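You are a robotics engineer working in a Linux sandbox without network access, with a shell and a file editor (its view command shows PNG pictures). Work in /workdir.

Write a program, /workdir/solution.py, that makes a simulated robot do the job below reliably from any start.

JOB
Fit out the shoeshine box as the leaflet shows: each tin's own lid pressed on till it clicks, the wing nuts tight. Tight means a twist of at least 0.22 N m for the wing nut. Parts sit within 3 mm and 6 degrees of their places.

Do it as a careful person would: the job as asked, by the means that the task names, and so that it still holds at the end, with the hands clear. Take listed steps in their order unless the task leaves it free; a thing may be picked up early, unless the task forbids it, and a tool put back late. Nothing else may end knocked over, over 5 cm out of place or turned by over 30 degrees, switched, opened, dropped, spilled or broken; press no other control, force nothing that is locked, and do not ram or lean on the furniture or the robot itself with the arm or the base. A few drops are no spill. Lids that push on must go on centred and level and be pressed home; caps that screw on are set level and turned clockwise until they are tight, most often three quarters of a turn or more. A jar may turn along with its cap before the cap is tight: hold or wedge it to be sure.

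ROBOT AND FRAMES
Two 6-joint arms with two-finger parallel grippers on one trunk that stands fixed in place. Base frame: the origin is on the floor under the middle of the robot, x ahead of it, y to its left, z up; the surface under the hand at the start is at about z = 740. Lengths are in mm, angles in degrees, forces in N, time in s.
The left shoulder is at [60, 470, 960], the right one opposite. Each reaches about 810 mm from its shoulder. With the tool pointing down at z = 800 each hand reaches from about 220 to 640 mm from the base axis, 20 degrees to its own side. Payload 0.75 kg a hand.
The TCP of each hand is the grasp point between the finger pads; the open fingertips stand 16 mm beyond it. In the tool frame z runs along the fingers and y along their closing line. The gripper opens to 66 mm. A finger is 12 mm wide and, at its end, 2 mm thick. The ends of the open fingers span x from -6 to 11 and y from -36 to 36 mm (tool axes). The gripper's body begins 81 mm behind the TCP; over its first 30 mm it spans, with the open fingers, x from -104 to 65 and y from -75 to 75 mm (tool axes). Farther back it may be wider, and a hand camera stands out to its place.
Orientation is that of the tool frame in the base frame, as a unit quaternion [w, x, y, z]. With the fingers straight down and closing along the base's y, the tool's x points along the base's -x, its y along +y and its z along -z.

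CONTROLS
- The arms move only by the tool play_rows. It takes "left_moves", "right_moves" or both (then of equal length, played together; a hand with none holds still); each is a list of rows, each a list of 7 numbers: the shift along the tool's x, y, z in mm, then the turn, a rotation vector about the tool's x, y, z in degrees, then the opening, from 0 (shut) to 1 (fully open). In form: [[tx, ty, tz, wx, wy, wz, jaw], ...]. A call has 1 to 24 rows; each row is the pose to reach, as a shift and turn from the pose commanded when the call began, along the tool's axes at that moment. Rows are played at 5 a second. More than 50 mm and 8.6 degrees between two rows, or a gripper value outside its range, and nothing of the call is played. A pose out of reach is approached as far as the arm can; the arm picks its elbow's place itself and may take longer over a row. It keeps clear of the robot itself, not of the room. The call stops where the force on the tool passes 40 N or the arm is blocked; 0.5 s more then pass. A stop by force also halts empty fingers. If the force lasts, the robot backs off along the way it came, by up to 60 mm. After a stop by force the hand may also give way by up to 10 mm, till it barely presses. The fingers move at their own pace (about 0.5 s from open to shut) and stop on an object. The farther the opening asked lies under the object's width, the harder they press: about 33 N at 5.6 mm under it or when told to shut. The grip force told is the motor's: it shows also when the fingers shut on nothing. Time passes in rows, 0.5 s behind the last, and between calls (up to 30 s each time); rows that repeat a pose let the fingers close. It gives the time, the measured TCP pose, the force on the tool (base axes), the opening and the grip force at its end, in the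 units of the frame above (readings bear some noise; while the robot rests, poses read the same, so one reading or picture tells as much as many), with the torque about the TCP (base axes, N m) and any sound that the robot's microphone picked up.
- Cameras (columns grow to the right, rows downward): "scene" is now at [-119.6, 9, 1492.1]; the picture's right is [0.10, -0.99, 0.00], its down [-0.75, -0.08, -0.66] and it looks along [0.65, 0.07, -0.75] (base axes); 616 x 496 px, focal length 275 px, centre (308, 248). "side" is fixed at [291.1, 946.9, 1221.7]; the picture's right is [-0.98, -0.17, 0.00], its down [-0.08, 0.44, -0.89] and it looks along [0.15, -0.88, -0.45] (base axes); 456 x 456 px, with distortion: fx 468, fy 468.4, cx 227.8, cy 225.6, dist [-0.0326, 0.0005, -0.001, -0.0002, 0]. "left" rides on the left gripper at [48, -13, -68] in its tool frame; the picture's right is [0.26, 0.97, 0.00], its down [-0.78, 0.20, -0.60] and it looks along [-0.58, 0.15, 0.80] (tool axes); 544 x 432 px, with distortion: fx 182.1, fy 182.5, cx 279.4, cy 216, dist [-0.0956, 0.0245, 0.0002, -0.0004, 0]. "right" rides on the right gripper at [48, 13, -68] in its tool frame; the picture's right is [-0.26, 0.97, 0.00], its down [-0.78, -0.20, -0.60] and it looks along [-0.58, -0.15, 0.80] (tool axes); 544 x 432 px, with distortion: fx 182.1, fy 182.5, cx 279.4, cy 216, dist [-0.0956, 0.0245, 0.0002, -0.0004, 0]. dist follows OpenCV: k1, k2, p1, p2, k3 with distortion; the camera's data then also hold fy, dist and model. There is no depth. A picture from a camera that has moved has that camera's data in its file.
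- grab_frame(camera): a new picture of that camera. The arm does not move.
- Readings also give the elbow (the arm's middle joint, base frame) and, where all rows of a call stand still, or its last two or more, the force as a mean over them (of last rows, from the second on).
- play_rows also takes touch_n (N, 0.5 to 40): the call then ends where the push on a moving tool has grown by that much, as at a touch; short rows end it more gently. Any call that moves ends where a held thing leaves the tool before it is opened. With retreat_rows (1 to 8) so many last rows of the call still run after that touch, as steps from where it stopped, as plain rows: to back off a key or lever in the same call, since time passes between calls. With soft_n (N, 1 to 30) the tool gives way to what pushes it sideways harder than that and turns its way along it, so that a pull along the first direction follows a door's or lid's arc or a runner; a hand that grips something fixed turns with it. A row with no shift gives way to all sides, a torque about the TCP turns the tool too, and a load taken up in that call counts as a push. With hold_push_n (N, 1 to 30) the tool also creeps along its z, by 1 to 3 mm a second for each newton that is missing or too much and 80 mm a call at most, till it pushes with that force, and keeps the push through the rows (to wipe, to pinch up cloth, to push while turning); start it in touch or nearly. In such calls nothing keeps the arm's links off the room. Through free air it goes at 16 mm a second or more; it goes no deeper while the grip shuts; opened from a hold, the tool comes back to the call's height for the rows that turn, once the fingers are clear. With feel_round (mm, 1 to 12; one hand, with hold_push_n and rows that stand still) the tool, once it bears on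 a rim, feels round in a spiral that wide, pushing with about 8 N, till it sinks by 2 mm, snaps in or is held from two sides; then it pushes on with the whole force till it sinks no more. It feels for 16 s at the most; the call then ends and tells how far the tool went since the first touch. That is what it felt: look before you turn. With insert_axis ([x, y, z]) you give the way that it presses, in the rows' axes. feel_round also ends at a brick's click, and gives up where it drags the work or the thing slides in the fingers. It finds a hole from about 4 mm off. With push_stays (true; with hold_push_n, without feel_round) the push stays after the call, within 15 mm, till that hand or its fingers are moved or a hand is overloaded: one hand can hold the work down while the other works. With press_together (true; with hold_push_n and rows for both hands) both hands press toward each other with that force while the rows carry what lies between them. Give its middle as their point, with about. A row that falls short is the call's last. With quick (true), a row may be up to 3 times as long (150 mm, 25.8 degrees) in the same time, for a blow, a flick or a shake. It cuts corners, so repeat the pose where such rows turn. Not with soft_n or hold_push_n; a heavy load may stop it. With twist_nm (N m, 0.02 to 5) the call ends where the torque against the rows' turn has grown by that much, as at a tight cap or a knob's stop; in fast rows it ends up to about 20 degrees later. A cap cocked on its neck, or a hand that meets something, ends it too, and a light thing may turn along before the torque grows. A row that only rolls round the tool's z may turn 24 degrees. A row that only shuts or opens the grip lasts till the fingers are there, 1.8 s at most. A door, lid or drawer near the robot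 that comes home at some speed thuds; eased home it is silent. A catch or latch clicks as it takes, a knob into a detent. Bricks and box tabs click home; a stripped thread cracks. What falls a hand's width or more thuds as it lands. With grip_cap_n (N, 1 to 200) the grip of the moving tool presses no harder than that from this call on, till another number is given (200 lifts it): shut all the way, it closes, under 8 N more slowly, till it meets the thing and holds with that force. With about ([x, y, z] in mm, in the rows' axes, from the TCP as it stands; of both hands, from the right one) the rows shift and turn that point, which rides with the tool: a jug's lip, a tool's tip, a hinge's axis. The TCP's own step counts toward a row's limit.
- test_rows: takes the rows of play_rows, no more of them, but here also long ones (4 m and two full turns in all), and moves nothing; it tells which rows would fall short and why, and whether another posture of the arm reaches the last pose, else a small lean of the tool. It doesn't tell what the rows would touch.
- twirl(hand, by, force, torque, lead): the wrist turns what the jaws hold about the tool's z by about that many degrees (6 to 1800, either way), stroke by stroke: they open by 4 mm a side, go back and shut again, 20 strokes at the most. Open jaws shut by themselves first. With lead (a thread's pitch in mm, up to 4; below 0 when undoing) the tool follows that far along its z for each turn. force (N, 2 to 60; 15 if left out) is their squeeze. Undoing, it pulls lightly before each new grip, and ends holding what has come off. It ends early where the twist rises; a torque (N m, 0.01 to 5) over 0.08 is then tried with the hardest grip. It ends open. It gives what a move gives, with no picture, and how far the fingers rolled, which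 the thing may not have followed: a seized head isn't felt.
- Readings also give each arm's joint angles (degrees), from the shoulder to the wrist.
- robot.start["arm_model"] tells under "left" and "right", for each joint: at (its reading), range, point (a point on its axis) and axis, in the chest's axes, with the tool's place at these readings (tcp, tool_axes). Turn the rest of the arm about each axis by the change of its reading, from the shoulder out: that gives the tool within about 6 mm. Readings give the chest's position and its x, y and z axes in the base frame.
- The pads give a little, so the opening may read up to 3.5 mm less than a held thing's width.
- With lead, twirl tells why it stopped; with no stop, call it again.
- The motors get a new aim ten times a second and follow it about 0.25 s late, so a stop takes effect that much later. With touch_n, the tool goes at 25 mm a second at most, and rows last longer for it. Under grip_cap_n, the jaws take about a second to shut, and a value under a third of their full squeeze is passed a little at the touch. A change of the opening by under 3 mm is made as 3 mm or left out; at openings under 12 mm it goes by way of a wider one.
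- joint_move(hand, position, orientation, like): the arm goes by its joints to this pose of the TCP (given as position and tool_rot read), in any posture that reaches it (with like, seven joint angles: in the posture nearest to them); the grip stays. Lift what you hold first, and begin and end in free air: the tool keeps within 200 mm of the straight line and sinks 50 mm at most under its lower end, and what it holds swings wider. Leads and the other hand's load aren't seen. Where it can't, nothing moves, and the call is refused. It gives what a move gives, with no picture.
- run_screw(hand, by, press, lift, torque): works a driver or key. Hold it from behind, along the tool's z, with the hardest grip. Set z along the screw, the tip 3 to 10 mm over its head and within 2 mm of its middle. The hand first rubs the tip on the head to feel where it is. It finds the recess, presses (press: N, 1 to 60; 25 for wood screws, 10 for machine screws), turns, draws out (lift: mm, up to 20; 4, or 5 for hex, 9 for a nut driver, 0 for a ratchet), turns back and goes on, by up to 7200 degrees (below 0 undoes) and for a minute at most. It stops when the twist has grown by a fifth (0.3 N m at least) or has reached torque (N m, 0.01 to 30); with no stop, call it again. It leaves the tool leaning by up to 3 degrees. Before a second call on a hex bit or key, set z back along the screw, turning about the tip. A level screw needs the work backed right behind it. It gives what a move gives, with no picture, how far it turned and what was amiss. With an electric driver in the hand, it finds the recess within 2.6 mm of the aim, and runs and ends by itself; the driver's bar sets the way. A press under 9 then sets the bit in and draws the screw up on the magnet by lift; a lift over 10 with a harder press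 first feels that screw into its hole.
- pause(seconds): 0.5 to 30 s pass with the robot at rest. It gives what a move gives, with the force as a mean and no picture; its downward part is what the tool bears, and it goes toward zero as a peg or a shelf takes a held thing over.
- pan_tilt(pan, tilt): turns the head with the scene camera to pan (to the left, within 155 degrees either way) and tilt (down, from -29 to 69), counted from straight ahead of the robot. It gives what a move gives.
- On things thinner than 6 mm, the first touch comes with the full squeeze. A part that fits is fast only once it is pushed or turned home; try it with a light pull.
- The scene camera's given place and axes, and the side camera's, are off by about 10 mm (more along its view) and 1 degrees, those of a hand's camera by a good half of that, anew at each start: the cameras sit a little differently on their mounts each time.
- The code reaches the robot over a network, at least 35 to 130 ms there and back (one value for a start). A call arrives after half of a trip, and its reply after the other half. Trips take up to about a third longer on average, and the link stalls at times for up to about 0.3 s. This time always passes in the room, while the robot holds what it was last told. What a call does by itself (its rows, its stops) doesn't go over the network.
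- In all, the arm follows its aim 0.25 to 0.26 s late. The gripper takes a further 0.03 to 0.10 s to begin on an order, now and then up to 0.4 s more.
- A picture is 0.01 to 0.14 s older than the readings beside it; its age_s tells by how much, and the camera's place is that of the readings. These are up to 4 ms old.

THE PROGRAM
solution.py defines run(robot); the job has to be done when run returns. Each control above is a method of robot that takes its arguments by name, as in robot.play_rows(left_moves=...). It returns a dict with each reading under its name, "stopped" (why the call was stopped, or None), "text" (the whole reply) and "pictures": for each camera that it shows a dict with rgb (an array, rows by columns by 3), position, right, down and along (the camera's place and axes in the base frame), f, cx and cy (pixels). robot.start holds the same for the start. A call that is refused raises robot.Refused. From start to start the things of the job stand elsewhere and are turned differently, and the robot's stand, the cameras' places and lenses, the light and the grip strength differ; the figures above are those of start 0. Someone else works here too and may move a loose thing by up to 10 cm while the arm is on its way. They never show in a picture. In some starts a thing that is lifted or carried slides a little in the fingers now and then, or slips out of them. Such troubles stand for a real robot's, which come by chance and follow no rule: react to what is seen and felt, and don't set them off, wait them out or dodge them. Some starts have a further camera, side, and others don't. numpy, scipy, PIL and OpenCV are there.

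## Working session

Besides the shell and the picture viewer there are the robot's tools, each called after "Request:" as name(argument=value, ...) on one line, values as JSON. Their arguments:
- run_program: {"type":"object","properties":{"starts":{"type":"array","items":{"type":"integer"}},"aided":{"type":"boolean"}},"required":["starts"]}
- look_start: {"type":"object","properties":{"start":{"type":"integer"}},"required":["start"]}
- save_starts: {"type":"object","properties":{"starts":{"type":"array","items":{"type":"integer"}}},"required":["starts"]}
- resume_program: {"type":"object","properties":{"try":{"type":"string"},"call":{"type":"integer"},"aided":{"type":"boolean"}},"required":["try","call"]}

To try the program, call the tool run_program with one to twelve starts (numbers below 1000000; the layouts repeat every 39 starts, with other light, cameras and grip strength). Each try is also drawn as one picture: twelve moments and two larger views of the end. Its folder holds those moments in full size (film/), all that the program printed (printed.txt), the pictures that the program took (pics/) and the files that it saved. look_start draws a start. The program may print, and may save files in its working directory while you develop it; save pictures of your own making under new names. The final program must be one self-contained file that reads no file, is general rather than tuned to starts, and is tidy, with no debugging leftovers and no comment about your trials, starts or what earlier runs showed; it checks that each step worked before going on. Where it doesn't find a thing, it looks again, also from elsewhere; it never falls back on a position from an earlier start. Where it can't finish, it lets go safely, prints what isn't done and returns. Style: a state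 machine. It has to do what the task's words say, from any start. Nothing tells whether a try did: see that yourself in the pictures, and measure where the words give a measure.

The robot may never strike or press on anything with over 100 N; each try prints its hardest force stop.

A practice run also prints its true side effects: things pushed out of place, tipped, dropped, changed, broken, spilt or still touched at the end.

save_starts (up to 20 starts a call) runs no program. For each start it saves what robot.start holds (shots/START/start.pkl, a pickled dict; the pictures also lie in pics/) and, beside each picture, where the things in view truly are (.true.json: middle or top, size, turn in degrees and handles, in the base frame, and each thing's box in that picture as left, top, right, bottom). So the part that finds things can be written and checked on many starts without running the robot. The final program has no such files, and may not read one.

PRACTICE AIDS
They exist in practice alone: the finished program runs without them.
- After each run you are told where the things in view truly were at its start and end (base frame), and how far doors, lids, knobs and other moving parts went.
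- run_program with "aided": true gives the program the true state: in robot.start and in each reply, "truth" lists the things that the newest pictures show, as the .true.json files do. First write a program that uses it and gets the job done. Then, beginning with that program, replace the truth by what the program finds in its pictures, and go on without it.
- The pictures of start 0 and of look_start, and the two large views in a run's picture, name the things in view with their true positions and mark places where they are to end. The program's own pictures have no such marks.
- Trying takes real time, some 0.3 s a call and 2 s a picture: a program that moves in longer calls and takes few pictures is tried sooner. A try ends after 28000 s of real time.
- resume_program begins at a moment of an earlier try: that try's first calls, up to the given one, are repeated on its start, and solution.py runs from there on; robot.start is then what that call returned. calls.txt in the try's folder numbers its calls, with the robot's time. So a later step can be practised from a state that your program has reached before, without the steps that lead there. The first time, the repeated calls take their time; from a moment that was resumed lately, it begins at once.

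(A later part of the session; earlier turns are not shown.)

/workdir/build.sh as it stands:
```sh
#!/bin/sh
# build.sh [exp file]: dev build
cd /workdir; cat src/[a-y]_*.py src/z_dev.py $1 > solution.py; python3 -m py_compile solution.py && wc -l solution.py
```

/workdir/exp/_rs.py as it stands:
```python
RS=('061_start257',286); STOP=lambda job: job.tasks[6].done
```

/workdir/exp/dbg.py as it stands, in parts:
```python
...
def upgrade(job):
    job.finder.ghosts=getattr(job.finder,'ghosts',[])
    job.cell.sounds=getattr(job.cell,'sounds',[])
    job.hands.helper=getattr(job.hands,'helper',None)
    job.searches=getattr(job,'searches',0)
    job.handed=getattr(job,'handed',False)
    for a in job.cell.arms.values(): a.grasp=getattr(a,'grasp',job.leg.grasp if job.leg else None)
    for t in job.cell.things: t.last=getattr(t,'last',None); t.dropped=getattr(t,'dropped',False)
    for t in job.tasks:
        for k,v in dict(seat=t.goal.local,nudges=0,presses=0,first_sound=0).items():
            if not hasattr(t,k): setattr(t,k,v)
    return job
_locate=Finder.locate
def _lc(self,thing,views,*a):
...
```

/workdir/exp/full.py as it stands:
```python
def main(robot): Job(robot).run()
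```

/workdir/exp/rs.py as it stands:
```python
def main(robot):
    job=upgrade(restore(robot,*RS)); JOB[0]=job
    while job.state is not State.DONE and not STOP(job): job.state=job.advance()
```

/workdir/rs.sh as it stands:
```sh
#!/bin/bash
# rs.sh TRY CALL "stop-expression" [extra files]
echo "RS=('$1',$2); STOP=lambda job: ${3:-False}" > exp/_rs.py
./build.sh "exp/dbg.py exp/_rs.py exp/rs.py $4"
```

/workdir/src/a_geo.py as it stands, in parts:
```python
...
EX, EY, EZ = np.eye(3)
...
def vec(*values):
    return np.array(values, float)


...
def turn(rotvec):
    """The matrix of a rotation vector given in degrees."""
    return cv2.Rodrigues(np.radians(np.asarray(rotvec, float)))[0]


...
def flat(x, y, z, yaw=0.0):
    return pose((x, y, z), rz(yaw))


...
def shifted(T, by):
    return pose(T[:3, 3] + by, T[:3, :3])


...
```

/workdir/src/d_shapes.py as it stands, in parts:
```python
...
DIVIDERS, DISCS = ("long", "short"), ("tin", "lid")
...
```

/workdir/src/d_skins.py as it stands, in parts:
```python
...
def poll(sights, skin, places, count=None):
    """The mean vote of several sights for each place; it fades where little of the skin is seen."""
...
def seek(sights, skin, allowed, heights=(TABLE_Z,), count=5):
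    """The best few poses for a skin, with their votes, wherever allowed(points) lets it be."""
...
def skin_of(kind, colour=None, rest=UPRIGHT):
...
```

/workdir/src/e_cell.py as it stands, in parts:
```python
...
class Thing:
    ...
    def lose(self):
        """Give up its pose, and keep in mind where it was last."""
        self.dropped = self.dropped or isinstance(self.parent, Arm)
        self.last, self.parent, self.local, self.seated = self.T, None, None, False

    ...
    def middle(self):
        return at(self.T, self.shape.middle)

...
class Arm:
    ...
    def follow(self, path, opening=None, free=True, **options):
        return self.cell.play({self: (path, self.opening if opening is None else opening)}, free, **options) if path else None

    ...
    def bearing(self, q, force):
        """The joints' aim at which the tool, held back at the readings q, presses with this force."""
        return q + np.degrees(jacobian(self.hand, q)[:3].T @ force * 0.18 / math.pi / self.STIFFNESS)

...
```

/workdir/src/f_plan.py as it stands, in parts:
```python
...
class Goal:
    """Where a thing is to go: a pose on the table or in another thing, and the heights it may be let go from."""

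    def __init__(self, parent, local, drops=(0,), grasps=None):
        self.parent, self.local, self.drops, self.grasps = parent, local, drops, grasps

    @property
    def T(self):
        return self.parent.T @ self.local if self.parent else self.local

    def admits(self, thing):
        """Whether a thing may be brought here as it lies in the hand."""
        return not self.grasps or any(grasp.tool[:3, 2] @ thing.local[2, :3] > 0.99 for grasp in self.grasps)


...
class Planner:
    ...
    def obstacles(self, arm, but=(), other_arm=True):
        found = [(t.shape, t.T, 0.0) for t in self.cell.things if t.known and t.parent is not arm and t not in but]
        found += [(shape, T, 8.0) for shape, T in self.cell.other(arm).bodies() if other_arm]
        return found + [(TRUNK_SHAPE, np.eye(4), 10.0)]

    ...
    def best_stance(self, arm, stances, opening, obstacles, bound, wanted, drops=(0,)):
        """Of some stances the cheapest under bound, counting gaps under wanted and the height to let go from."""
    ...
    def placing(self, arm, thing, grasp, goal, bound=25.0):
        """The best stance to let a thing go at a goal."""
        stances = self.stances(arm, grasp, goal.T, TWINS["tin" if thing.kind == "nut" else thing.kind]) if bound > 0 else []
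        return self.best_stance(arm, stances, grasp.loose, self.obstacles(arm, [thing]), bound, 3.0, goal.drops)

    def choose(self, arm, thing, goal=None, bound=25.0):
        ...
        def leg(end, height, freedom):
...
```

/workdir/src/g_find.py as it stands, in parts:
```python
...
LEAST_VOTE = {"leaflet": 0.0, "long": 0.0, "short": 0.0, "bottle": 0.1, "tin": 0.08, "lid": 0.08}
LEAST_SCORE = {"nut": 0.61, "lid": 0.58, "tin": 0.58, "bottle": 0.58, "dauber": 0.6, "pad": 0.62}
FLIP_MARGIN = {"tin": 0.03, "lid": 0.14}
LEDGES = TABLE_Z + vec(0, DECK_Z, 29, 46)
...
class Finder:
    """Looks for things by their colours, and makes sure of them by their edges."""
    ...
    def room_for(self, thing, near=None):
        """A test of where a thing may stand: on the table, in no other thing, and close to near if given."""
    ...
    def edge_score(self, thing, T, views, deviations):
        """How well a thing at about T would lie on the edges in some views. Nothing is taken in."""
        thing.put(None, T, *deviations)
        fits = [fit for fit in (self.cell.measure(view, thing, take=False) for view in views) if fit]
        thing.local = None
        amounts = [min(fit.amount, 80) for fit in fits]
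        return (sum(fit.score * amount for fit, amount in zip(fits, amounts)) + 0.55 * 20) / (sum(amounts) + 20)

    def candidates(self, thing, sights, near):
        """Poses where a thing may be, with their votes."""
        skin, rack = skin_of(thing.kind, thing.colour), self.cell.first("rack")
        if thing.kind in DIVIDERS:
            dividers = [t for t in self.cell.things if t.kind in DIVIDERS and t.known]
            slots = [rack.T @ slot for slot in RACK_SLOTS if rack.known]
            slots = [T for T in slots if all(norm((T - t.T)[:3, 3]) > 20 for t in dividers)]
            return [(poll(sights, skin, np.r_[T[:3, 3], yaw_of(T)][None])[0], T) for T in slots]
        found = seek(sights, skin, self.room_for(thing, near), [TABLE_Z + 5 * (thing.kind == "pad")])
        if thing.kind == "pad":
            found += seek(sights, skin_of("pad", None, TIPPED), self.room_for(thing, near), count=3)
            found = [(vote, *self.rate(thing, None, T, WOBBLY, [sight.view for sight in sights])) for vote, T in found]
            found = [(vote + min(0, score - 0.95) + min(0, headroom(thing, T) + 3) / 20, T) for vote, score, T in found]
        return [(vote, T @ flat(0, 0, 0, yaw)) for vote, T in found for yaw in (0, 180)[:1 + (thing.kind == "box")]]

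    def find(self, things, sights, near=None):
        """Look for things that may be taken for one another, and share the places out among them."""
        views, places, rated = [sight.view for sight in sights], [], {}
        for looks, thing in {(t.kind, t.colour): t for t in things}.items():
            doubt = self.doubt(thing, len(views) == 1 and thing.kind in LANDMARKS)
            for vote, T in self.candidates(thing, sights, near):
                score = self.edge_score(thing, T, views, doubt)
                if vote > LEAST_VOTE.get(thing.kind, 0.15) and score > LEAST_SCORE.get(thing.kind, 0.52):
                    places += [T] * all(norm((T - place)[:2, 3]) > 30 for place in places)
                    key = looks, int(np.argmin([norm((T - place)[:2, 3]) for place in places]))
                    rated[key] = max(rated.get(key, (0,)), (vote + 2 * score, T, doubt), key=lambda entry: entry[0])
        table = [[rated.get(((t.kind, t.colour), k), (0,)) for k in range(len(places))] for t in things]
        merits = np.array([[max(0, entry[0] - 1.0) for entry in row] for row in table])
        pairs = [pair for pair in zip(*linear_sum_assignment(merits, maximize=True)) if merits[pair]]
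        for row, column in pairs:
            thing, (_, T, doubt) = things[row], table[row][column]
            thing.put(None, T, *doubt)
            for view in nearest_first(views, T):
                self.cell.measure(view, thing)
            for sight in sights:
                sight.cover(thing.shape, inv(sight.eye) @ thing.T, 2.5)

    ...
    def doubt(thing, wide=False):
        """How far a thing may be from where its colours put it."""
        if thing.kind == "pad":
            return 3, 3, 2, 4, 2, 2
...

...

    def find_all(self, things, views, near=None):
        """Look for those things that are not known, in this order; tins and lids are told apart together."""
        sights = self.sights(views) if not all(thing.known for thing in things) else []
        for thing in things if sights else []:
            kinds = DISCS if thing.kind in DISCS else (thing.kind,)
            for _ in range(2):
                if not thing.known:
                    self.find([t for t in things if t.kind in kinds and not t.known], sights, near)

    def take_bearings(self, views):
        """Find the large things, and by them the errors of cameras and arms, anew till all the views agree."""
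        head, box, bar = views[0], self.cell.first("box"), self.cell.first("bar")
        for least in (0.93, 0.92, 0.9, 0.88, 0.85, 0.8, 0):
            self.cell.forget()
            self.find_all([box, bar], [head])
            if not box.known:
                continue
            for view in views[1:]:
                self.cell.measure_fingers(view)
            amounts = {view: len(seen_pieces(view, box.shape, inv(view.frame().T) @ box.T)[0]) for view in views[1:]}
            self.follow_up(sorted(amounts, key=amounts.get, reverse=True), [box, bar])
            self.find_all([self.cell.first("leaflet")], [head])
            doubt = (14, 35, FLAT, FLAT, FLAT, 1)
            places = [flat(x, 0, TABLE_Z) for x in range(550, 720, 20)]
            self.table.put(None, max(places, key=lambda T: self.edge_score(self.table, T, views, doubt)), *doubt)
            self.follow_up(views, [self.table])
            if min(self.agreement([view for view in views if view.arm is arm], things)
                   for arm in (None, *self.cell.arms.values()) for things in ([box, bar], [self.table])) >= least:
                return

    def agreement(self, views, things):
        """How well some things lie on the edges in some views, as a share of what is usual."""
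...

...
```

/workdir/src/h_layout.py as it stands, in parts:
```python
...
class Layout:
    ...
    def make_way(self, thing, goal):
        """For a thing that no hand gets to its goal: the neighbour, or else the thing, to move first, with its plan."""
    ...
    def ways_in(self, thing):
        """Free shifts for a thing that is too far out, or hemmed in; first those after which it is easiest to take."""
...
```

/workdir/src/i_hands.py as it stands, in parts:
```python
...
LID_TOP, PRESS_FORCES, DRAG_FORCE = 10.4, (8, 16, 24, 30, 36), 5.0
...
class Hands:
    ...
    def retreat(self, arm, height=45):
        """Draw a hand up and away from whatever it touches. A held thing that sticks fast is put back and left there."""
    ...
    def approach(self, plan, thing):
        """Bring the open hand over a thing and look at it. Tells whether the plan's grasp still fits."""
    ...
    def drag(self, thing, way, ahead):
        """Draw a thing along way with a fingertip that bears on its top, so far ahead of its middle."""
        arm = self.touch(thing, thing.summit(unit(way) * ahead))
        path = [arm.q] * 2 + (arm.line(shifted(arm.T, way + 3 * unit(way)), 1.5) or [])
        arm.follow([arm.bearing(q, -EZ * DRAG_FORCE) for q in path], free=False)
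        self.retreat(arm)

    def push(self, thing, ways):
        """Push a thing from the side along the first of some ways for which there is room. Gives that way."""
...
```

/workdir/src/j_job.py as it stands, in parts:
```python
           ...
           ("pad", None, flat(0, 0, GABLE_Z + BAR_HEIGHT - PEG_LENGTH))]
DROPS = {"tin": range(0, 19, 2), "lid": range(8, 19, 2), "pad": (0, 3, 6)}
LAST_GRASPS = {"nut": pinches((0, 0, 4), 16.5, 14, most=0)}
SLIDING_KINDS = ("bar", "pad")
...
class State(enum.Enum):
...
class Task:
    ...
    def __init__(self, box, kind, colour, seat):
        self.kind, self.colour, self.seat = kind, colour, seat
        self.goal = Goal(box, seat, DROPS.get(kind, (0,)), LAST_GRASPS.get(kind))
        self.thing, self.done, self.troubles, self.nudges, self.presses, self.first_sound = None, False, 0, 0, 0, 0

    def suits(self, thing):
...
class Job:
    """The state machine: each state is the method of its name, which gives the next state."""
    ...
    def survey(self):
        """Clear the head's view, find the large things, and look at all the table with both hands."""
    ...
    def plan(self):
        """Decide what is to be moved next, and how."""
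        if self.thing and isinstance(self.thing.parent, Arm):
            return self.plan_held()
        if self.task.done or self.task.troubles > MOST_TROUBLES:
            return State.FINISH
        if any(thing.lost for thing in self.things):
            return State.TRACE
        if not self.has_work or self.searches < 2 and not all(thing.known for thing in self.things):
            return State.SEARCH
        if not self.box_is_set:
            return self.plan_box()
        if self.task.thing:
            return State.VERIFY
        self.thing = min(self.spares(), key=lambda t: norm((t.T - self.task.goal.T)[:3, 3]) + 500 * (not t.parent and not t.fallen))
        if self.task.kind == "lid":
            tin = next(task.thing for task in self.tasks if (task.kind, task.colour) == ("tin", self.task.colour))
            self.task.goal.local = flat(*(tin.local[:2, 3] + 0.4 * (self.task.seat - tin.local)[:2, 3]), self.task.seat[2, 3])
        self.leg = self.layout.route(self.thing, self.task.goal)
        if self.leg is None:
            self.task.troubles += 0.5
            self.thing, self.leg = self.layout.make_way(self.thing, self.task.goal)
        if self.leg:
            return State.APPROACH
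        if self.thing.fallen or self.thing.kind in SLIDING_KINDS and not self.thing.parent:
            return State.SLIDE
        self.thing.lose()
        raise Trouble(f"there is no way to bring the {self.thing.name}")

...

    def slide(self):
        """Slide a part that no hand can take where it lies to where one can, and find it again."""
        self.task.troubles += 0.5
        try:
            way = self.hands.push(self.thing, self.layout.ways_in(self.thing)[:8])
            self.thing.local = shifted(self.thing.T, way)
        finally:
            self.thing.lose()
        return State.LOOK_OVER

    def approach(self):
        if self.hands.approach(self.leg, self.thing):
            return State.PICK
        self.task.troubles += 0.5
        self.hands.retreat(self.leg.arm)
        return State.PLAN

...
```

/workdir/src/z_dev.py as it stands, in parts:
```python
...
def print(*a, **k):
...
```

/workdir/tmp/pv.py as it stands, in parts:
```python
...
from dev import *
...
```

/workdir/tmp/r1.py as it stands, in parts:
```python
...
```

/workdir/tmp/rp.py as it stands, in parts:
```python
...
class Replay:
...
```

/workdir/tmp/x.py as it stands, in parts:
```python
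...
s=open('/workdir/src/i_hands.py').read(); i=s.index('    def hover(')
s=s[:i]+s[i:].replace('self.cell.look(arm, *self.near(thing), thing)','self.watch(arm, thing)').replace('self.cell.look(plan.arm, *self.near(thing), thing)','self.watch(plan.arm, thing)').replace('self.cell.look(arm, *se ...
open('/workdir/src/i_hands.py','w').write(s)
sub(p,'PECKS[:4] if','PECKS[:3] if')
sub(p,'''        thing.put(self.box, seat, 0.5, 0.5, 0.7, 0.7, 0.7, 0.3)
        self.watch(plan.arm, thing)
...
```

```bash
cd /workdir && cat > tmp/a2.py <<'EOF'
from rp import *
import dev
_c=Finder.candidates
def c(self,thing,sights,near):
    r=_c(self,thing,sights,near)
    if thing.kind=='nut':
        V=[s.view for s in sights]
        print('  ',[(round(v,2),round(self.edge_score(thing,T,V,self.doubt(thing)),2),T[:2,3].round().tolist()) for v,T in r])
        if os.environ.get('AT'):
            p=vec(*eval(os.environ['AT']))
            pl=np.array([[p[0]+dx,p[1]+dy,740,yaw] for dx in range(-6,7,1) for dy in range(-6,7,1) for yaw in range(0,180,15)],np.float32)
            v=poll(sights,skin_of('nut'),pl); k=v.argmax(); print('   at',pl[k],v[k],[tuple(np.round(np.ravel(s.agreement(skin_of('nut'),pl[k:k+1])),2).tolist()) for s in sights if s.agreement(skin_of('nut'),pl[k:k+1])[1][0]>0.1],self.edge_score(thing,flat(*pl[k]),V,self.doubt(thing)))
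    return r
Finder.candidates=c
for run in sys.argv[1:]:
    job=Job(Replay(run)); job.survey(); print(run,[t.T[:2,3].round() if t.known else None for t in job.things if t.kind=='nut'])
EOF
AT=295,-322 ./py tmp/a2.py 066_start261; grep -h "SURVEY -> " runs/06[16]_start*/trace.txt runs/053_start*/trace.txt | grep missing
```

```text
   [(0.64, 0.7, [491.0, -497.0])]
   at [ 295. -324.  740.  105.] 0.13449966338573738 [(0.66, 1.0), (-0.1, 1.0), (-0.1, 1.0)] 0.6709116710299038
   [(0.33, 0.39, [335.0, -367.0]), (0.23, 0.37, [334.0, -362.0]), (0.23, 0.36, [441.0, -143.0]), (0.2, 0.51, [297.0, -336.0]), (0.24, 0.34, [721.0, -246.0])]
   at [ 295. -324.  740.  105.] 0.13449966338573738 [(0.66, 1.0), (-0.1, 1.0), (-0.1, 1.0)] 0.6693731547611518
   [(0.31, 0.37, [336.0, -366.0]), (0.23, 0.47, [339.0, -369.0]), (0.23, 0.35, [441.0, -143.0]), (0.19, 0.49, [298.0, -336.0]), (0.24, 0.34, [724.0, -245.0])]
   at [ 295. -324.  740.  105.] 0.13449966338573738 [(0.66, 1.0), (-0.1, 1.0), (-0.1, 1.0)] 0.6702108677913611
066_start261 [array([ 493., -498.]), None]
== [0-29] t44 cpu78 SURVEY -> PLAN missing ['wing nut']
== [0-29] t44 cpu53 SURVEY -> PLAN missing ['blue-capped bottle']
== [0-29] t44 cpu44 SURVEY -> PLAN missing ['blue-capped bottle']
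== [0-29] t45 cpu57 SURVEY -> PLAN missing ['wing nut']
== [0-29] t45 cpu134 SURVEY -> PLAN missing ['wing nut']
== [0-29] t44 cpu50 SURVEY -> PLAN missing ['wing nut']
== [0-29] t44 cpu95 SURVEY -> PLAN missing ['black lid']
== [0-29] t44 cpu54 SURVEY -> PLAN missing ['wing nut']
== [0-29] t45 cpu131 SURVEY -> PLAN missing ['short divider', 'wing nut']
```

```bash
cd /workdir && grep "SURVEY -> " runs/06[16]_start*/trace.txt runs/053_start*/trace.txt | grep missing | cut -c1-110; cat > tmp/e1.py <<'EOF'
from tmp.ed import *
sub('g_find','''        if thing.kind == "pad":
            found += seek(''','''        heads = [sight for sight in sights if not sight.view.arm]
        if thing.kind == "nut" and 0 < len(heads) < len(sights):
            found += seek(heads, skin, self.room_for(thing, near))
        if thing.kind == "pad":
            found += seek(''')
sub('g_find','''        """Poses where a thing may be, with their votes."""''','''        """Poses where a thing may be, with their votes. A nut glares when seen from above, so the head has a say of its own."""''')
sub('f_plan','''        self.parent, self.local, self.drops, self.grasps = parent, local, drops, grasps
''','''        self.parent, self.local, self.drops, self.grasps, self.leeway = parent, local, drops, grasps, 0.0
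''')
sub('f_plan','''        return self.best_stance(arm, stances, grasp.loose, self.obstacles(arm, [thing]), bound, 3.0, goal.drops)
''','''        obstacles = [(shape, T, more - goal.leeway) for shape, T, more in self.obstacles(arm, [thing])]
        return self.best_stance(arm, stances, grasp.loose, obstacles, bound, 3.0, goal.drops)
''')
sub('f_plan','''    """Where a thing is to go: a pose on the table or in another thing, and the heights it may be let go from."""''',
'''    """Where a thing is to go: a pose on the table or in another thing, and the heights it may be let go from.

    The leeway is how far the hand may seem to graze the things round about.
    """''')
sub('j_job','''            self.task.troubles += 0.5
            self.thing, self.leg = self.layout.make_way(''','''            self.task.troubles += 0.5
            self.task.goal.leeway = min(1.5, self.task.goal.leeway + 0.5)
            self.thing, self.leg = self.layout.make_way(''')
sub('j_job','"pad": (0, 3, 6)}','"nut": (4,), "pad": (0, 3, 6)}')
cut('j_job','    def slide(self):','    def approach(self):','''    def slide(self):
        """Slide a part that no hand can take where it lies to where one can, by its top and from its side in turn."""
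        thing, task = self.thing, self.task
        task.troubles, task.slides = task.troubles + 0.5, task.slides + 1
        try:
            ways = self.layout.ways_in(thing)
            if task.slides % 2 and thing.kind in SLIDING_KINDS:
                way = self.hands.drag(thing, ways[0], 0)
            else:
                way = self.hands.push(thing, ways[:8])
            thing.local = shifted(thing.T, way)
        finally:
            thing.lose()
        return State.LOOK_OVER

''')
sub('j_job','''        self.thing, self.done, self.troubles, self.nudges, self.presses, self.first_sound = None, False, 0, 0, 0, 0
''','''        self.thing, self.done = None, False
        self.troubles = self.slides = self.nudges = self.presses = self.first_sound = 0
''')
sub('i_hands','''so far ahead of its middle."""''','''so far ahead of its middle. Gives that way."""''')
sub('i_hands','''        arm.follow([arm.bearing(q, -EZ * DRAG_FORCE) for q in path], free=False)
        self.retreat(arm)
''','''        arm.follow([arm.bearing(q, -EZ * DRAG_FORCE) for q in path], free=False)
        self.retreat(arm)
        return way
''')
sub('exp/dbg.py',"presses=0,first_sound=0","presses=0,first_sound=0,slides=0")
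sub('exp/dbg.py',"    return job\n_locate","    for t in job.tasks: t.goal.leeway=getattr(t.goal,'leeway',0.0); t.goal.drops=DROPS.get(t.kind,(0,))\n    if job.leg and job.leg.goal: job.leg.goal.leeway=getattr(job.leg.goal,'leeway',0.0)\n    return job\n_locate")
EOF
./py tmp/e1.py;  ./rs.sh 066_start267 973 "False"
```

```text
runs/066_start261/trace.txt:== [0-29] t44 cpu78 SURVEY -> PLAN missing ['wing nut']
runs/066_start265/trace.txt:== [0-29] t44 cpu53 SURVEY -> PLAN missing ['blue-capped bottle']
runs/066_start267/trace.txt:== [0-29] t44 cpu44 SURVEY -> PLAN missing ['blue-capped bottle']
runs/066_start268/trace.txt:== [0-29] t45 cpu57 SURVEY -> PLAN missing ['wing nut']
runs/066_start269/trace.txt:== [0-29] t45 cpu134 SURVEY -> PLAN missing ['wing nut']
runs/053_start236/trace.txt:== [0-29] t44 cpu50 SURVEY -> PLAN missing ['wing nut']
runs/053_start237/trace.txt:== [0-29] t44 cpu95 SURVEY -> PLAN missing ['black lid']
runs/053_start240/trace.txt:== [0-29] t44 cpu54 SURVEY -> PLAN missing ['wing nut']
runs/053_start245/trace.txt:== [0-29] t45 cpu131 SURVEY -> PLAN missing ['short divider', 'wing nut']
3472 solution.py
```

Request:
resume_program(try="066_start267", call=973, aided=true)

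```text
start 267: the program ran to its end; ended at 1586 s after 56 calls; force stops 0; side effects: none; picture: runs/067_start267/film.png
truly, at the start (base frame, mm): shoeshine box middle [601.0, 76.0, 815.0], turned -92.0 degrees; long divider middle [433.0, -214.0, 764.0], turned 3.0 degrees; short divider middle [435.0, -256.0, 764.0], turned 3.0 degrees; short divider middle [437.0, -298.0, 764.0], turned 3.0 degrees; small black polish tin middle [349.0, 545.0, 751.0], turned -45.0 degrees; small brown polish tin middle [612.0, 340.0, 751.0], turned -74.0 degrees; small neutral polish tin middle [446.0, 380.0, 751.0], turned 0.0 degrees; blue-capped bottle middle [456.0, 525.0, 784.0], turned 94.0 degrees; red-capped bottle middle [358.0, 413.0, 784.0], turned -105.0 degrees; round dauber middle [572.0, -481.0, 782.0], turned -61.0 degrees; round dauber middle [627.0, -125.0, 782.0], turned 3.0 degrees; footrest bar middle [328.0, 27.0, 748.0], turned -90.0 degrees; rubber-topped foot pad middle [720.0, -361.0, 753.0], turned 112.0 degrees; black tin lid middle [711.0, 404.0, 745.0], turned -13.0 degrees; brown tin lid middle [433.0, 179.0, 745.0], turned 147.0 degrees; neutral tin lid middle [327.0, 261.0, 745.0], turned 122.0 degrees
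truly, at the end (base frame, mm): shoeshine box middle [421.0, 33.0, 815.0], turned -80.0 degrees; long divider middle [421.0, 33.0, 770.0], turned 100.0 degrees; short divider middle [413.0, 79.0, 770.0], turned -170.0 degrees; short divider middle [429.0, -13.0, 770.0], turned -170.0 degrees; small black polish tin middle [366.0, 120.0, 756.0], turned 160.0 degrees; small brown polish tin middle [383.0, 25.0, 756.0], turned -7.0 degrees; small neutral polish tin middle [400.0, -69.0, 756.0], turned -70.0 degrees; blue-capped bottle middle [443.0, 133.0, 789.0], turned 14.0 degrees; red-capped bottle middle [477.0, -54.0, 789.0], turned 170.0 degrees; round dauber middle [463.0, 18.0, 787.0], turned -41.0 degrees; round dauber middle [456.0, 60.0, 787.0], turned 12.0 degrees; footrest bar middle [422.0, 32.0, 870.0], turned -80.0 degrees; rubber-topped foot pad middle [421.0, 32.0, 878.0], turned -80.0 degrees; black tin lid middle [366.0, 120.0, 764.0], turned 42.0 degrees; brown tin lid middle [383.0, 25.0, 764.0], turned -18.0 degrees; neutral tin lid middle [400.0, -69.0, 764.0], turned -130.0 degrees
[1029] the box is fitted out
[1029] calls 57 real 86 cpu 15
```

```bash
cd /workdir && cut -c1-180 runs/067_start267/trace.txt | head -60
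```

```text
== [973-973] t1487 cpu7 PLAN -> SLIDE 
[976]   look r pad 0.86/79 d (-0.1 0.2 -0.0 -0.9 -0.3 -0.1)  w0.0
[978]   look r pad 0.85/78 d (-0.0 0.1 -0.0 0.1 -0.1 -0.1)  w0.0
== [973-984] t1514 cpu2 SLIDE -> LOOK_OVER 
== [984-986] t1518 cpu0 LOOK_OVER -> PLAN missing ['foot pad']
== [986-986] t1518 cpu0 PLAN -> TRACE 
[989]   look r box - bar - d (0.0 0.0 0.0 0.0 0.0 0.0)  w66.1
[989]   locate foot pad 2 merit 1.26 (717.0 -363.7 753.1) tilt 24 yaw -157 (3, 3, 2, 4, 2, 2) cpu 3 true [([715.0, -362.0, 752.0], 25)]
== [986-989] t1523 cpu3 TRACE -> LOOK_OVER 
== [989-991] t1530 cpu0 LOOK_OVER -> PLAN 
== [991-991] t1530 cpu1 PLAN -> APPROACH foot pad at (721.5 -361.8 741.7) -> box right cost 6.0 lean 25 drop 0
[993]   look r pad 0.84/58W d (1.3 1.6 -1.9 2.0 -3.2 -0.6)  w66.1
== [991-993] t1536 cpu0 APPROACH -> PICK 
[995]   look r pad 0.81/58 d (-0.1 -0.1 0.2 0.1 0.1 -0.1)  w66.1
[1006]   look r pad 0.83/47 d (-0.2 -3.3 0.5 -0.3 -1.3 0.2)  w55.2
== [993-1006] t1546 cpu0 PICK -> INSERT 
[1010]   look r box 0.86/132 bar 0.90/21 pad 0.88/48 d (-0.1 -0.1 0.1 -0.0 -0.1 0.1) seat (0.4 -1.6 42.9) tilt 0.4 w55.2
[1012]   look r box 0.85/139 bar 0.81/22 pad 0.82/48 d (-0.1 -0.0 0.1 -0.2 0.0 -0.0) seat (-0.7 0.6 28.9) tilt 0.2 w55.2
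[1014]   look r box 0.81/168 bar 0.82/23 pad 0.88/48 d (-0.0 -0.1 -0.2 -0.1 -0.1 0.0) seat (-0.2 0.4 17.6) tilt 0.2 w55.2
[1022]    !! play_rows stopped in row 2 (right hand): it sank and bears again, or is held from two sides; the commanded pose is now the measured one ['the right tool went since the
[1023]   look r box 0.84/207 bar 0.74/29 pad 0.80/49 d (0.3 -0.3 -0.1 -0.4 -1.4 0.2) seat (2.8 -0.4 -2.2) tilt 0.8 w55.2
== [1006-1026] t1580 cpu1 INSERT -> VERIFY 
[1027]   look r box 0.85/334 d (0.2 -0.3 -0.0 0.0 0.0 -0.0)  w66.1
[1027]   verify pad 0.95 1.00 d (1.3 0.5 -0.5 -0.0 -0.2 -0.1)
== [1026-1027] t1580 cpu0 VERIFY -> CHECK (1.4 -0.5 0.2) true in box (1.0 -0.2 126.0) tilt 0
== [1027-1027] t1580 cpu0 CHECK -> LOOK_OVER 
== [1027-1029] t1586 cpu0 LOOK_OVER -> PLAN 
== [1029-1029] t1586 cpu0 PLAN -> FINISH 
>>> the box is fitted out
== [1029-1029] t1586 cpu0 FINISH -> DONE 
>>> calls 57 real 86 cpu 15
```

```bash
cd /workdir && cat > tmp/a3.py <<'EOF'
from rp import *
_c=Finder.candidates
K=os.environ.get('K','nut'); C=os.environ.get('C')
def c(self,thing,sights,near):
    r=_c(self,thing,sights,near)
    if thing.kind==K and (C is None or thing.colour==C):
        V=[s.view for s in sights]
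        print('  ',[(round(v,2),round(float(self.edge_score(thing,T,V,self.doubt(thing))),2),T[:2,3].round().tolist()) for v,T in r])
    return r
Finder.candidates=c
for run in sys.argv[1:]:
    job=Job(Replay(run)); job.survey(); print(run,[t.name for t in job.things if not t.known],[t.T[:2,3].round() if t.known else None for t in job.things if t.kind==K],flush=True)
EOF
(./py tmp/a3.py 066_start261 066_start268 066_start269 053_start236 053_start240 053_start245 > tmp/o1.txt &  K=bottle C=blue ./py tmp/a3.py 066_start265 066_start267;  K=lid C=black ./py tmp/a3.py 053_start237; wait; cat tmp/o1.txt) | cut -c1-330; grep -v " look " runs/066_start263/trace.txt | grep -B6 -A14 "does not sit" | cut -c1-170
```

```text
   [(0.01, 0.77, [293.0, 587.0]), (-0.06, 0.15, [436.0, -569.0]), (-0.09, 0.15, [396.0, -576.0]), (-0.11, 0.15, [536.0, -579.0]), (-0.2, 0.16, [512.0, -573.0])]
   [(0.02, 0.77, [293.0, 587.0]), (-0.06, 0.15, [432.0, -573.0]), (-0.13, 0.15, [395.0, -569.0]), (-0.18, 0.15, [556.0, -573.0]), (-0.2, 0.16, [517.0, -573.0])]
066_start265 ['blue-capped bottle'] [None, array([523., 290.])]
   [(0.1, 0.77, [460.0, 521.0]), (-0.17, 0.27, [286.0, -617.0])]
   [(0.1, 0.77, [460.0, 524.0]), (-0.17, 0.27, [286.0, -618.0])]
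066_start267 ['blue-capped bottle'] [None, array([361., 412.])]
   [(0.61, 0.7, [406.0, 488.0])]
   [(0.17, 0.22, [269.0, -539.0]), (0.09, 0.18, [285.0, -462.0]), (0.13, 0.39, [376.0, -444.0]), (0.05, 0.73, [303.0, 598.0]), (-0.03, 0.16, [465.0, -544.0])]
   [(0.17, 0.22, [268.0, -540.0]), (0.09, 0.18, [285.0, -462.0]), (0.13, 0.37, [371.0, -439.0]), (0.05, 0.73, [301.0, 599.0]), (-0.04, 0.16, [462.0, -539.0])]
053_start237 ['black lid'] [None, array([555., 280.]), array([304., 413.])]
   [(0.64, 0.69, [491.0, -497.0]), (0.51, 0.66, [294.0, -325.0]), (0.49, 0.69, [491.0, -502.0]), (0.35, 0.3, [590.0, -354.0]), (0.38, 0.68, [493.0, -499.0]), (0.37, 0.37, [328.0, -366.0])]
066_start261 [] [array([ 493., -498.]), array([ 295., -321.])]
   [(0.42, 0.74, [345.0, -291.0]), (0.47, 0.51, [589.0, -340.0]), (0.21, 0.46, [434.0, -144.0]), (0.36, 0.45, [592.0, -335.0]), (0.18, 0.44, [435.0, -144.0]), (0.5, 0.74, [344.0, -290.0]), (0.49, 0.67, [287.0, -311.0]), (0.41, 0.47, [436.0, -145.0]), (0.46, 0.47, [589.0, -333.0]), (0.47, 0.46, [592.0, -333.0])]
066_start268 [] [array([ 344., -290.]), array([ 286., -308.])]
   [(0.43, 0.8, [269.0, -157.0]), (0.19, 0.31, [245.0, -110.0]), (0.19, 0.64, [268.0, -155.0]), (0.18, 0.73, [275.0, -266.0]), (0.27, 0.46, [583.0, -303.0]), (0.49, 0.73, [277.0, -265.0]), (0.5, 0.79, [268.0, -155.0]), (0.27, 0.46, [399.0, -399.0]), (0.25, 0.42, [555.0, -140.0]), (0.21, 0.38, [329.0, -308.0])]
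066_start269 [] [array([ 269., -158.]), array([ 277., -266.])]
   [(0.34, 0.4, [638.0, -356.0]), (0.27, 0.76, [313.0, -189.0]), (0.26, 0.47, [628.0, -363.0]), (0.23, 0.46, [369.0, -426.0]), (0.22, 0.46, [366.0, -426.0]), (0.49, 0.73, [298.0, -287.0]), (0.38, 0.42, [640.0, -344.0]), (0.4, 0.46, [368.0, -425.0]), (0.31, 0.6, [299.0, -288.0]), (0.37, 0.75, [313.0, -190.0])]
053_start236 [] [array([ 300., -286.]), array([ 314., -189.])]
   [(0.59, 0.7, [360.0, -366.0]), (0.43, 0.38, [589.0, -419.0]), (0.36, 0.69, [360.0, -365.0]), (0.36, 0.42, [588.0, -416.0]), (0.46, 0.35, [587.0, -405.0]), (0.51, 0.7, [359.0, -369.0]), (0.41, 0.73, [291.0, -281.0]), (0.39, 0.36, [589.0, -406.0]), (0.35, 0.31, [580.0, 157.0])]
053_start240 [] [array([ 361., -366.]), array([ 292., -282.])]
   [(0.47, 0.77, [384.0, -27.0]), (0.33, 0.76, [383.0, -29.0]), (0.39, 0.43, [535.0, -104.0]), (0.44, 0.43, [541.0, -105.0]), (0.32, 0.56, [293.0, -253.0]), (0.23, 0.42, [630.0, 15.0]), (0.3, 0.38, [288.0, -288.0])]
   [(0.13, 0.53, [631.0, 86.0]), (0.05, 0.33, [240.0, -116.0]), (0.08, 0.52, [296.0, -255.0]), (0.09, 0.44, [521.0, 222.0]), (0.13, 0.43, [295.0, -290.0]), (0.39, 0.43, [536.0, -104.0]), (0.43, 0.46, [541.0, -105.0]), (0.31, 0.66, [293.0, -252.0]), (0.28, 0.37, [288.0, -288.0]), (0.23, 0.4, [632.0, 23.0])]
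053_start245 [] [array([384., -29.]), array([ 297., -245.])]
== [454-454] t755 cpu0 PLAN -> APPROACH dauber at (592.5 9.3 740.0) -> box left cost 3.9 lean 40 drop 0
== [454-457] t762 cpu0 APPROACH -> PICK 
== [457-466] t771 cpu0 PICK -> INSERT 
== [466-487] t802 cpu3 INSERT -> VERIFY 
[492]   verify dauber 0.49 0.92 0.46 0.92 0.46 0.91 d (-1.3 -0.1 -0.2 -8.7 5.0 0.0)
== [487-492] t813 cpu3 VERIFY -> CHECK (1.3 -0.2 10.1) true in box (-17.4 45.6 3.0) tilt 10
>>> CHECK: the dauber does not sit right
== [492-492] t813 cpu0 CHECK -> RECOVER 
== [492-492] t813 cpu0 RECOVER -> LOOK_OVER 
== [492-494] t820 cpu0 LOOK_OVER -> PLAN 
== [494-494] t820 cpu0 PLAN -> APPROACH dauber at (489.8 83.1 744.8) -> box left cost 0.9 lean 20 drop 0
== [494-497] t827 cpu0 APPROACH -> PICK 
== [497-507] t837 cpu0 PICK -> INSERT 
== [507-529] t867 cpu2 INSERT -> VERIFY 
[530]   verify dauber 0.96 0.97 d (-1.2 -0.1 -0.1 0.2 -0.3 -0.0)
== [529-530] t867 cpu0 VERIFY -> CHECK (1.2 -0.1 0.3) true in box (-21.7 38.8 5.0) tilt 0
== [530-530] t867 cpu0 CHECK -> LOOK_OVER 
== [530-532] t873 cpu0 LOOK_OVER -> PLAN 
== [532-532] t873 cpu0 PLAN -> APPROACH dauber at (684.1 -260.3 740.0) -> box right cost 2.5 lean 35 drop 0
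== [532-535] t879 cpu0 APPROACH -> PICK 
== [535-541] t886 cpu0 PICK -> INSERT 
```

```bash
cd /workdir && cat exp/drop.py; cat > tmp/e1.py <<'EOF'
from tmp.ed import *
sub('g_find','''                if vote > LEAST_VOTE.get(thing.kind, 0.15) and score > LEAST_SCORE.get(thing.kind, 0.52):
''','''                least = -0.03 if score > PLAIN_SCORE else LEAST_VOTE.get(thing.kind, 0.15)
                if vote > least and score > LEAST_SCORE.get(thing.kind, 0.52):
''')
sub('g_find','''FLIP_MARGIN = ''','''PLAIN_SCORE = 0.7
FLIP_MARGIN = ''')
EOF
./py tmp/e1.py; (./py tmp/rp.py '066_start26[0-4]' > tmp/o1.txt &  ./py tmp/rp.py '066_start26[5-9]' ; wait; cat tmp/o1.txt) | cut -c1-200; grep -h "held thing left" runs/06[16]*/printed.txt runs/053*/printed.txt | cut -c1-40 | wc -l
```

```text
# practice only: let each kind of part fall once after it is picked, so as to exercise the recovery
_pick=Job.pick
DROPPED=collections.Counter()
def _dp(self):
    r=_pick(self); th=self.thing
    if r.name=='INSERT' and DROPPED[th.kind]<DROPS_WANTED.get(th.kind,0) and not self.handed:
        DROPPED[th.kind]+=1; arm=self.leg.arm; rng=np.random.default_rng(len(LOG))
        for _ in range(300):
            R=turn(rng.normal(0,22,3)*vec(1,1,2))@arm.T[:3,:3]; T=pose(arm.T[:3,3]+np.r_[rng.normal(0,30,2),rng.uniform(25,70)],R); q=arm.joints(T)
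            if q is not None and 20<tilt_of(T@th.local) and self.planner.clearance(arm,q,66,self.planner.obstacles(arm),30,th)>25 and abs(T[1,3])<520 and T[0,3]>330: break
        else: print('no drop pose'); return r
        self.planner.travel(arm,T); arm.grip(66); th.lose(); print('DROPPED',th.name); self.hands.retreat(arm)
        return State.LOOK_OVER
    return r
Job.pick=_dp
066_start265 34s box 1 worst {} table [579.  49.] 4 [1.01 1.01 1.01 0.62 0.65 0.64]
066_start266 37s box 9 worst {} table [628.  -9.] 4 [1.03 1.03 1.03 1.03 0.53 0.68]
066_start267 28s box 3 worst {} table [633.  -2.] 3 [0.92 0.91 0.92 0.79 0.72 0.99]
066_start268 38s box 3 worst {'black lid': 999} table [584.   0.] 4 [1.   1.   0.84 0.5  0.52 0.51]
066_start269 49s box 7 worst {} table [587.  49.] 5 [0.79 0.8  0.78 0.43 0.49 0.45]
066_start260 33s box 4 worst {} table [626.   2.] 3 [1.09 1.09 1.09 0.64 0.55 1.09]
066_start261 50s box 13 worst {'black tin': 16} table [592.  -7.] 4 [0.89 0.96 0.97 0.76 0.96 0.96]
066_start262 31s box 3 worst {} table [582.  47.] 4 [0.98 0.98 0.65 1.01 1.01 0.98]
066_start263 32s box 5 worst {} table [587.  52.] 3 [0.84 0.84 0.88 0.63 0.63 0.63]
066_start264 29s box 6 worst {} table [582. -44.] 3 [1.01 1.01 1.01 1.08 1.01 1.06]
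6
```

```bash
cd /workdir && K=lid C=black ./py tmp/a3.py 066_start268 | cut -c1-400; ./py tmp/pv.py 066_start268 0 29 291 497 748
```

```text
   [(0.46, 0.69, [358.0, 390.0]), (0.21, 0.26, [414.0, -562.0]), (0.17, 0.18, [443.0, -567.0])]
   [(0.21, 0.26, [414.0, -562.0]), (0.14, 0.21, [588.0, -567.0]), (0.11, 0.22, [588.0, -499.0]), (0.18, 0.22, [441.0, -568.0]), (0.19, 0.65, [289.0, 492.0])]
066_start268 [] [array([290., 496.]), array([386., 232.]), array([408., 504.])]
```

View /workdir/tmp/a.png

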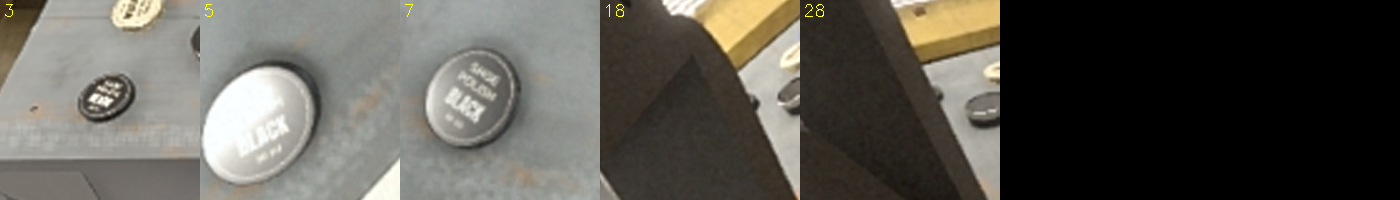

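```bash
cd /workdir && cat > tmp/e1.py <<'EOF'
from tmp.ed import *
sub('g_find','''        heads = [sight for sight in sights if not sight.view.arm]
        if thing.kind == "nut" and 0 < len(heads) < len(sights):
            found += seek(heads, skin, self.room_for(thing, near))
''','')
sub('g_find',''' A nut glares when seen from above, so the head has a say of its own."""''','''"""''')
sub('g_find','''    def find(self, things, sights, near=None):
        """Look for things that may be taken for one another, and share the places out among them."""''','''    def find(self, things, sights, voters, near=None):
        """Look for things that may be taken for one another, by their colours in the voters' sights, and share the places out."""''')
sub('g_find','''            for vote, T in self.candidates(thing, sights, near):
                score''','''            for vote, T in self.candidates(thing, voters, near):
                score''')
cut('g_find','    def find_all(self','    def take_bearings','''    def find_all(self, things, views, near=None):
        """Look for those things that are not known, in this order; tins and lids are told apart together.

        What is glossy may glare in the hands' views from above, so in the end the head's view has the say alone.
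        """
        sights = self.sights(views) if not all(thing.known for thing in things) else []
        heads = [sight for sight in sights if not sight.view.arm and len(sights) > 1]
        for thing, voters in itertools.product(things, (sights, sights, heads)):
            kinds = DISCS if thing.kind in DISCS else (thing.kind,)
            if voters and not thing.known:
                self.find([t for t in things if t.kind in kinds and not t.known], sights, voters, near)

''')
EOF
./py tmp/e1.py; grep -n "self.find(\|\.find(" src/*.py; (./py tmp/rp.py '066_start26[189]' > tmp/o1.txt;./py tmp/rp.py '053_start23[67]' >> tmp/o1.txt  ) &  (./py tmp/rp.py '066_start26[57]';./py tmp/rp.py '053_start24[05]') | cut -c1-100; wait; cut -c1-100 tmp/o1.txt
```

```text
src/g_find.py:123:                self.find([t for t in things if t.kind in kinds and not t.known], sights, voters, near)
066_start265 40s box 1 worst {} table [579.  48.] 4 [1.01 1.01 1.01 0.62 0.65 0.64]
066_start267 36s box 4 worst {} table [634.  -2.] 3 [0.92 0.92 0.92 0.71 0.73 0.75]
053_start240 49s box 5 worst {} table [583. -45.] 3 [0.96 0.96 0.96 0.96 0.95 0.61]
053_start245 128s box 4 worst {} table [582.  54.] 8 [1.06 1.05 1.05 1.06 1.06 0.65]
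066_start261 67s box 11 worst {} table [589.  -6.] 5 [0.76 0.96 0.96 0.75 0.95 0.95]
066_start268 54s box 1 worst {} table [580.  -0.] 4 [0.99 1.   0.83 0.8  0.83 0.73]
066_start269 105s box 5 worst {} table [585.  49.] 8 [0.94 0.79 0.81 0.66 0.49 0.64]
053_start236 45s box 4 worst {} table [631.   4.] 4 [1.04 1.07 1.04 0.82 0.8  0.77]
053_start237 91s box 4 worst {} table [578.  55.] 6 [0.88 1.01 0.87 0.64 0.42 0.7 ]
```

```bash
cd /workdir && cat > exp/_t.py <<'EOF'
DROPS_WANTED={}
_init=Job.__init__
def _in(self,robot):
    _init(self,robot); rng=np.random.default_rng(int(abs(sum(robot.start['left_position'])*10)))
    ks=['long','short','tin','lid','bottle','dauber','bar','nut','pad']; p=vec(1,1,2,1.5,2,1.5,1,1.5,1)
    DROPS_WANTED.update({str(k):1 for k in rng.choice(ks,4,False,p/p.sum())})
Job.__init__=_in
EOF
./build.sh "exp/dbg.py exp/_t.py exp/drop.py exp/full.py"
```

```text
3493 solution.py
```

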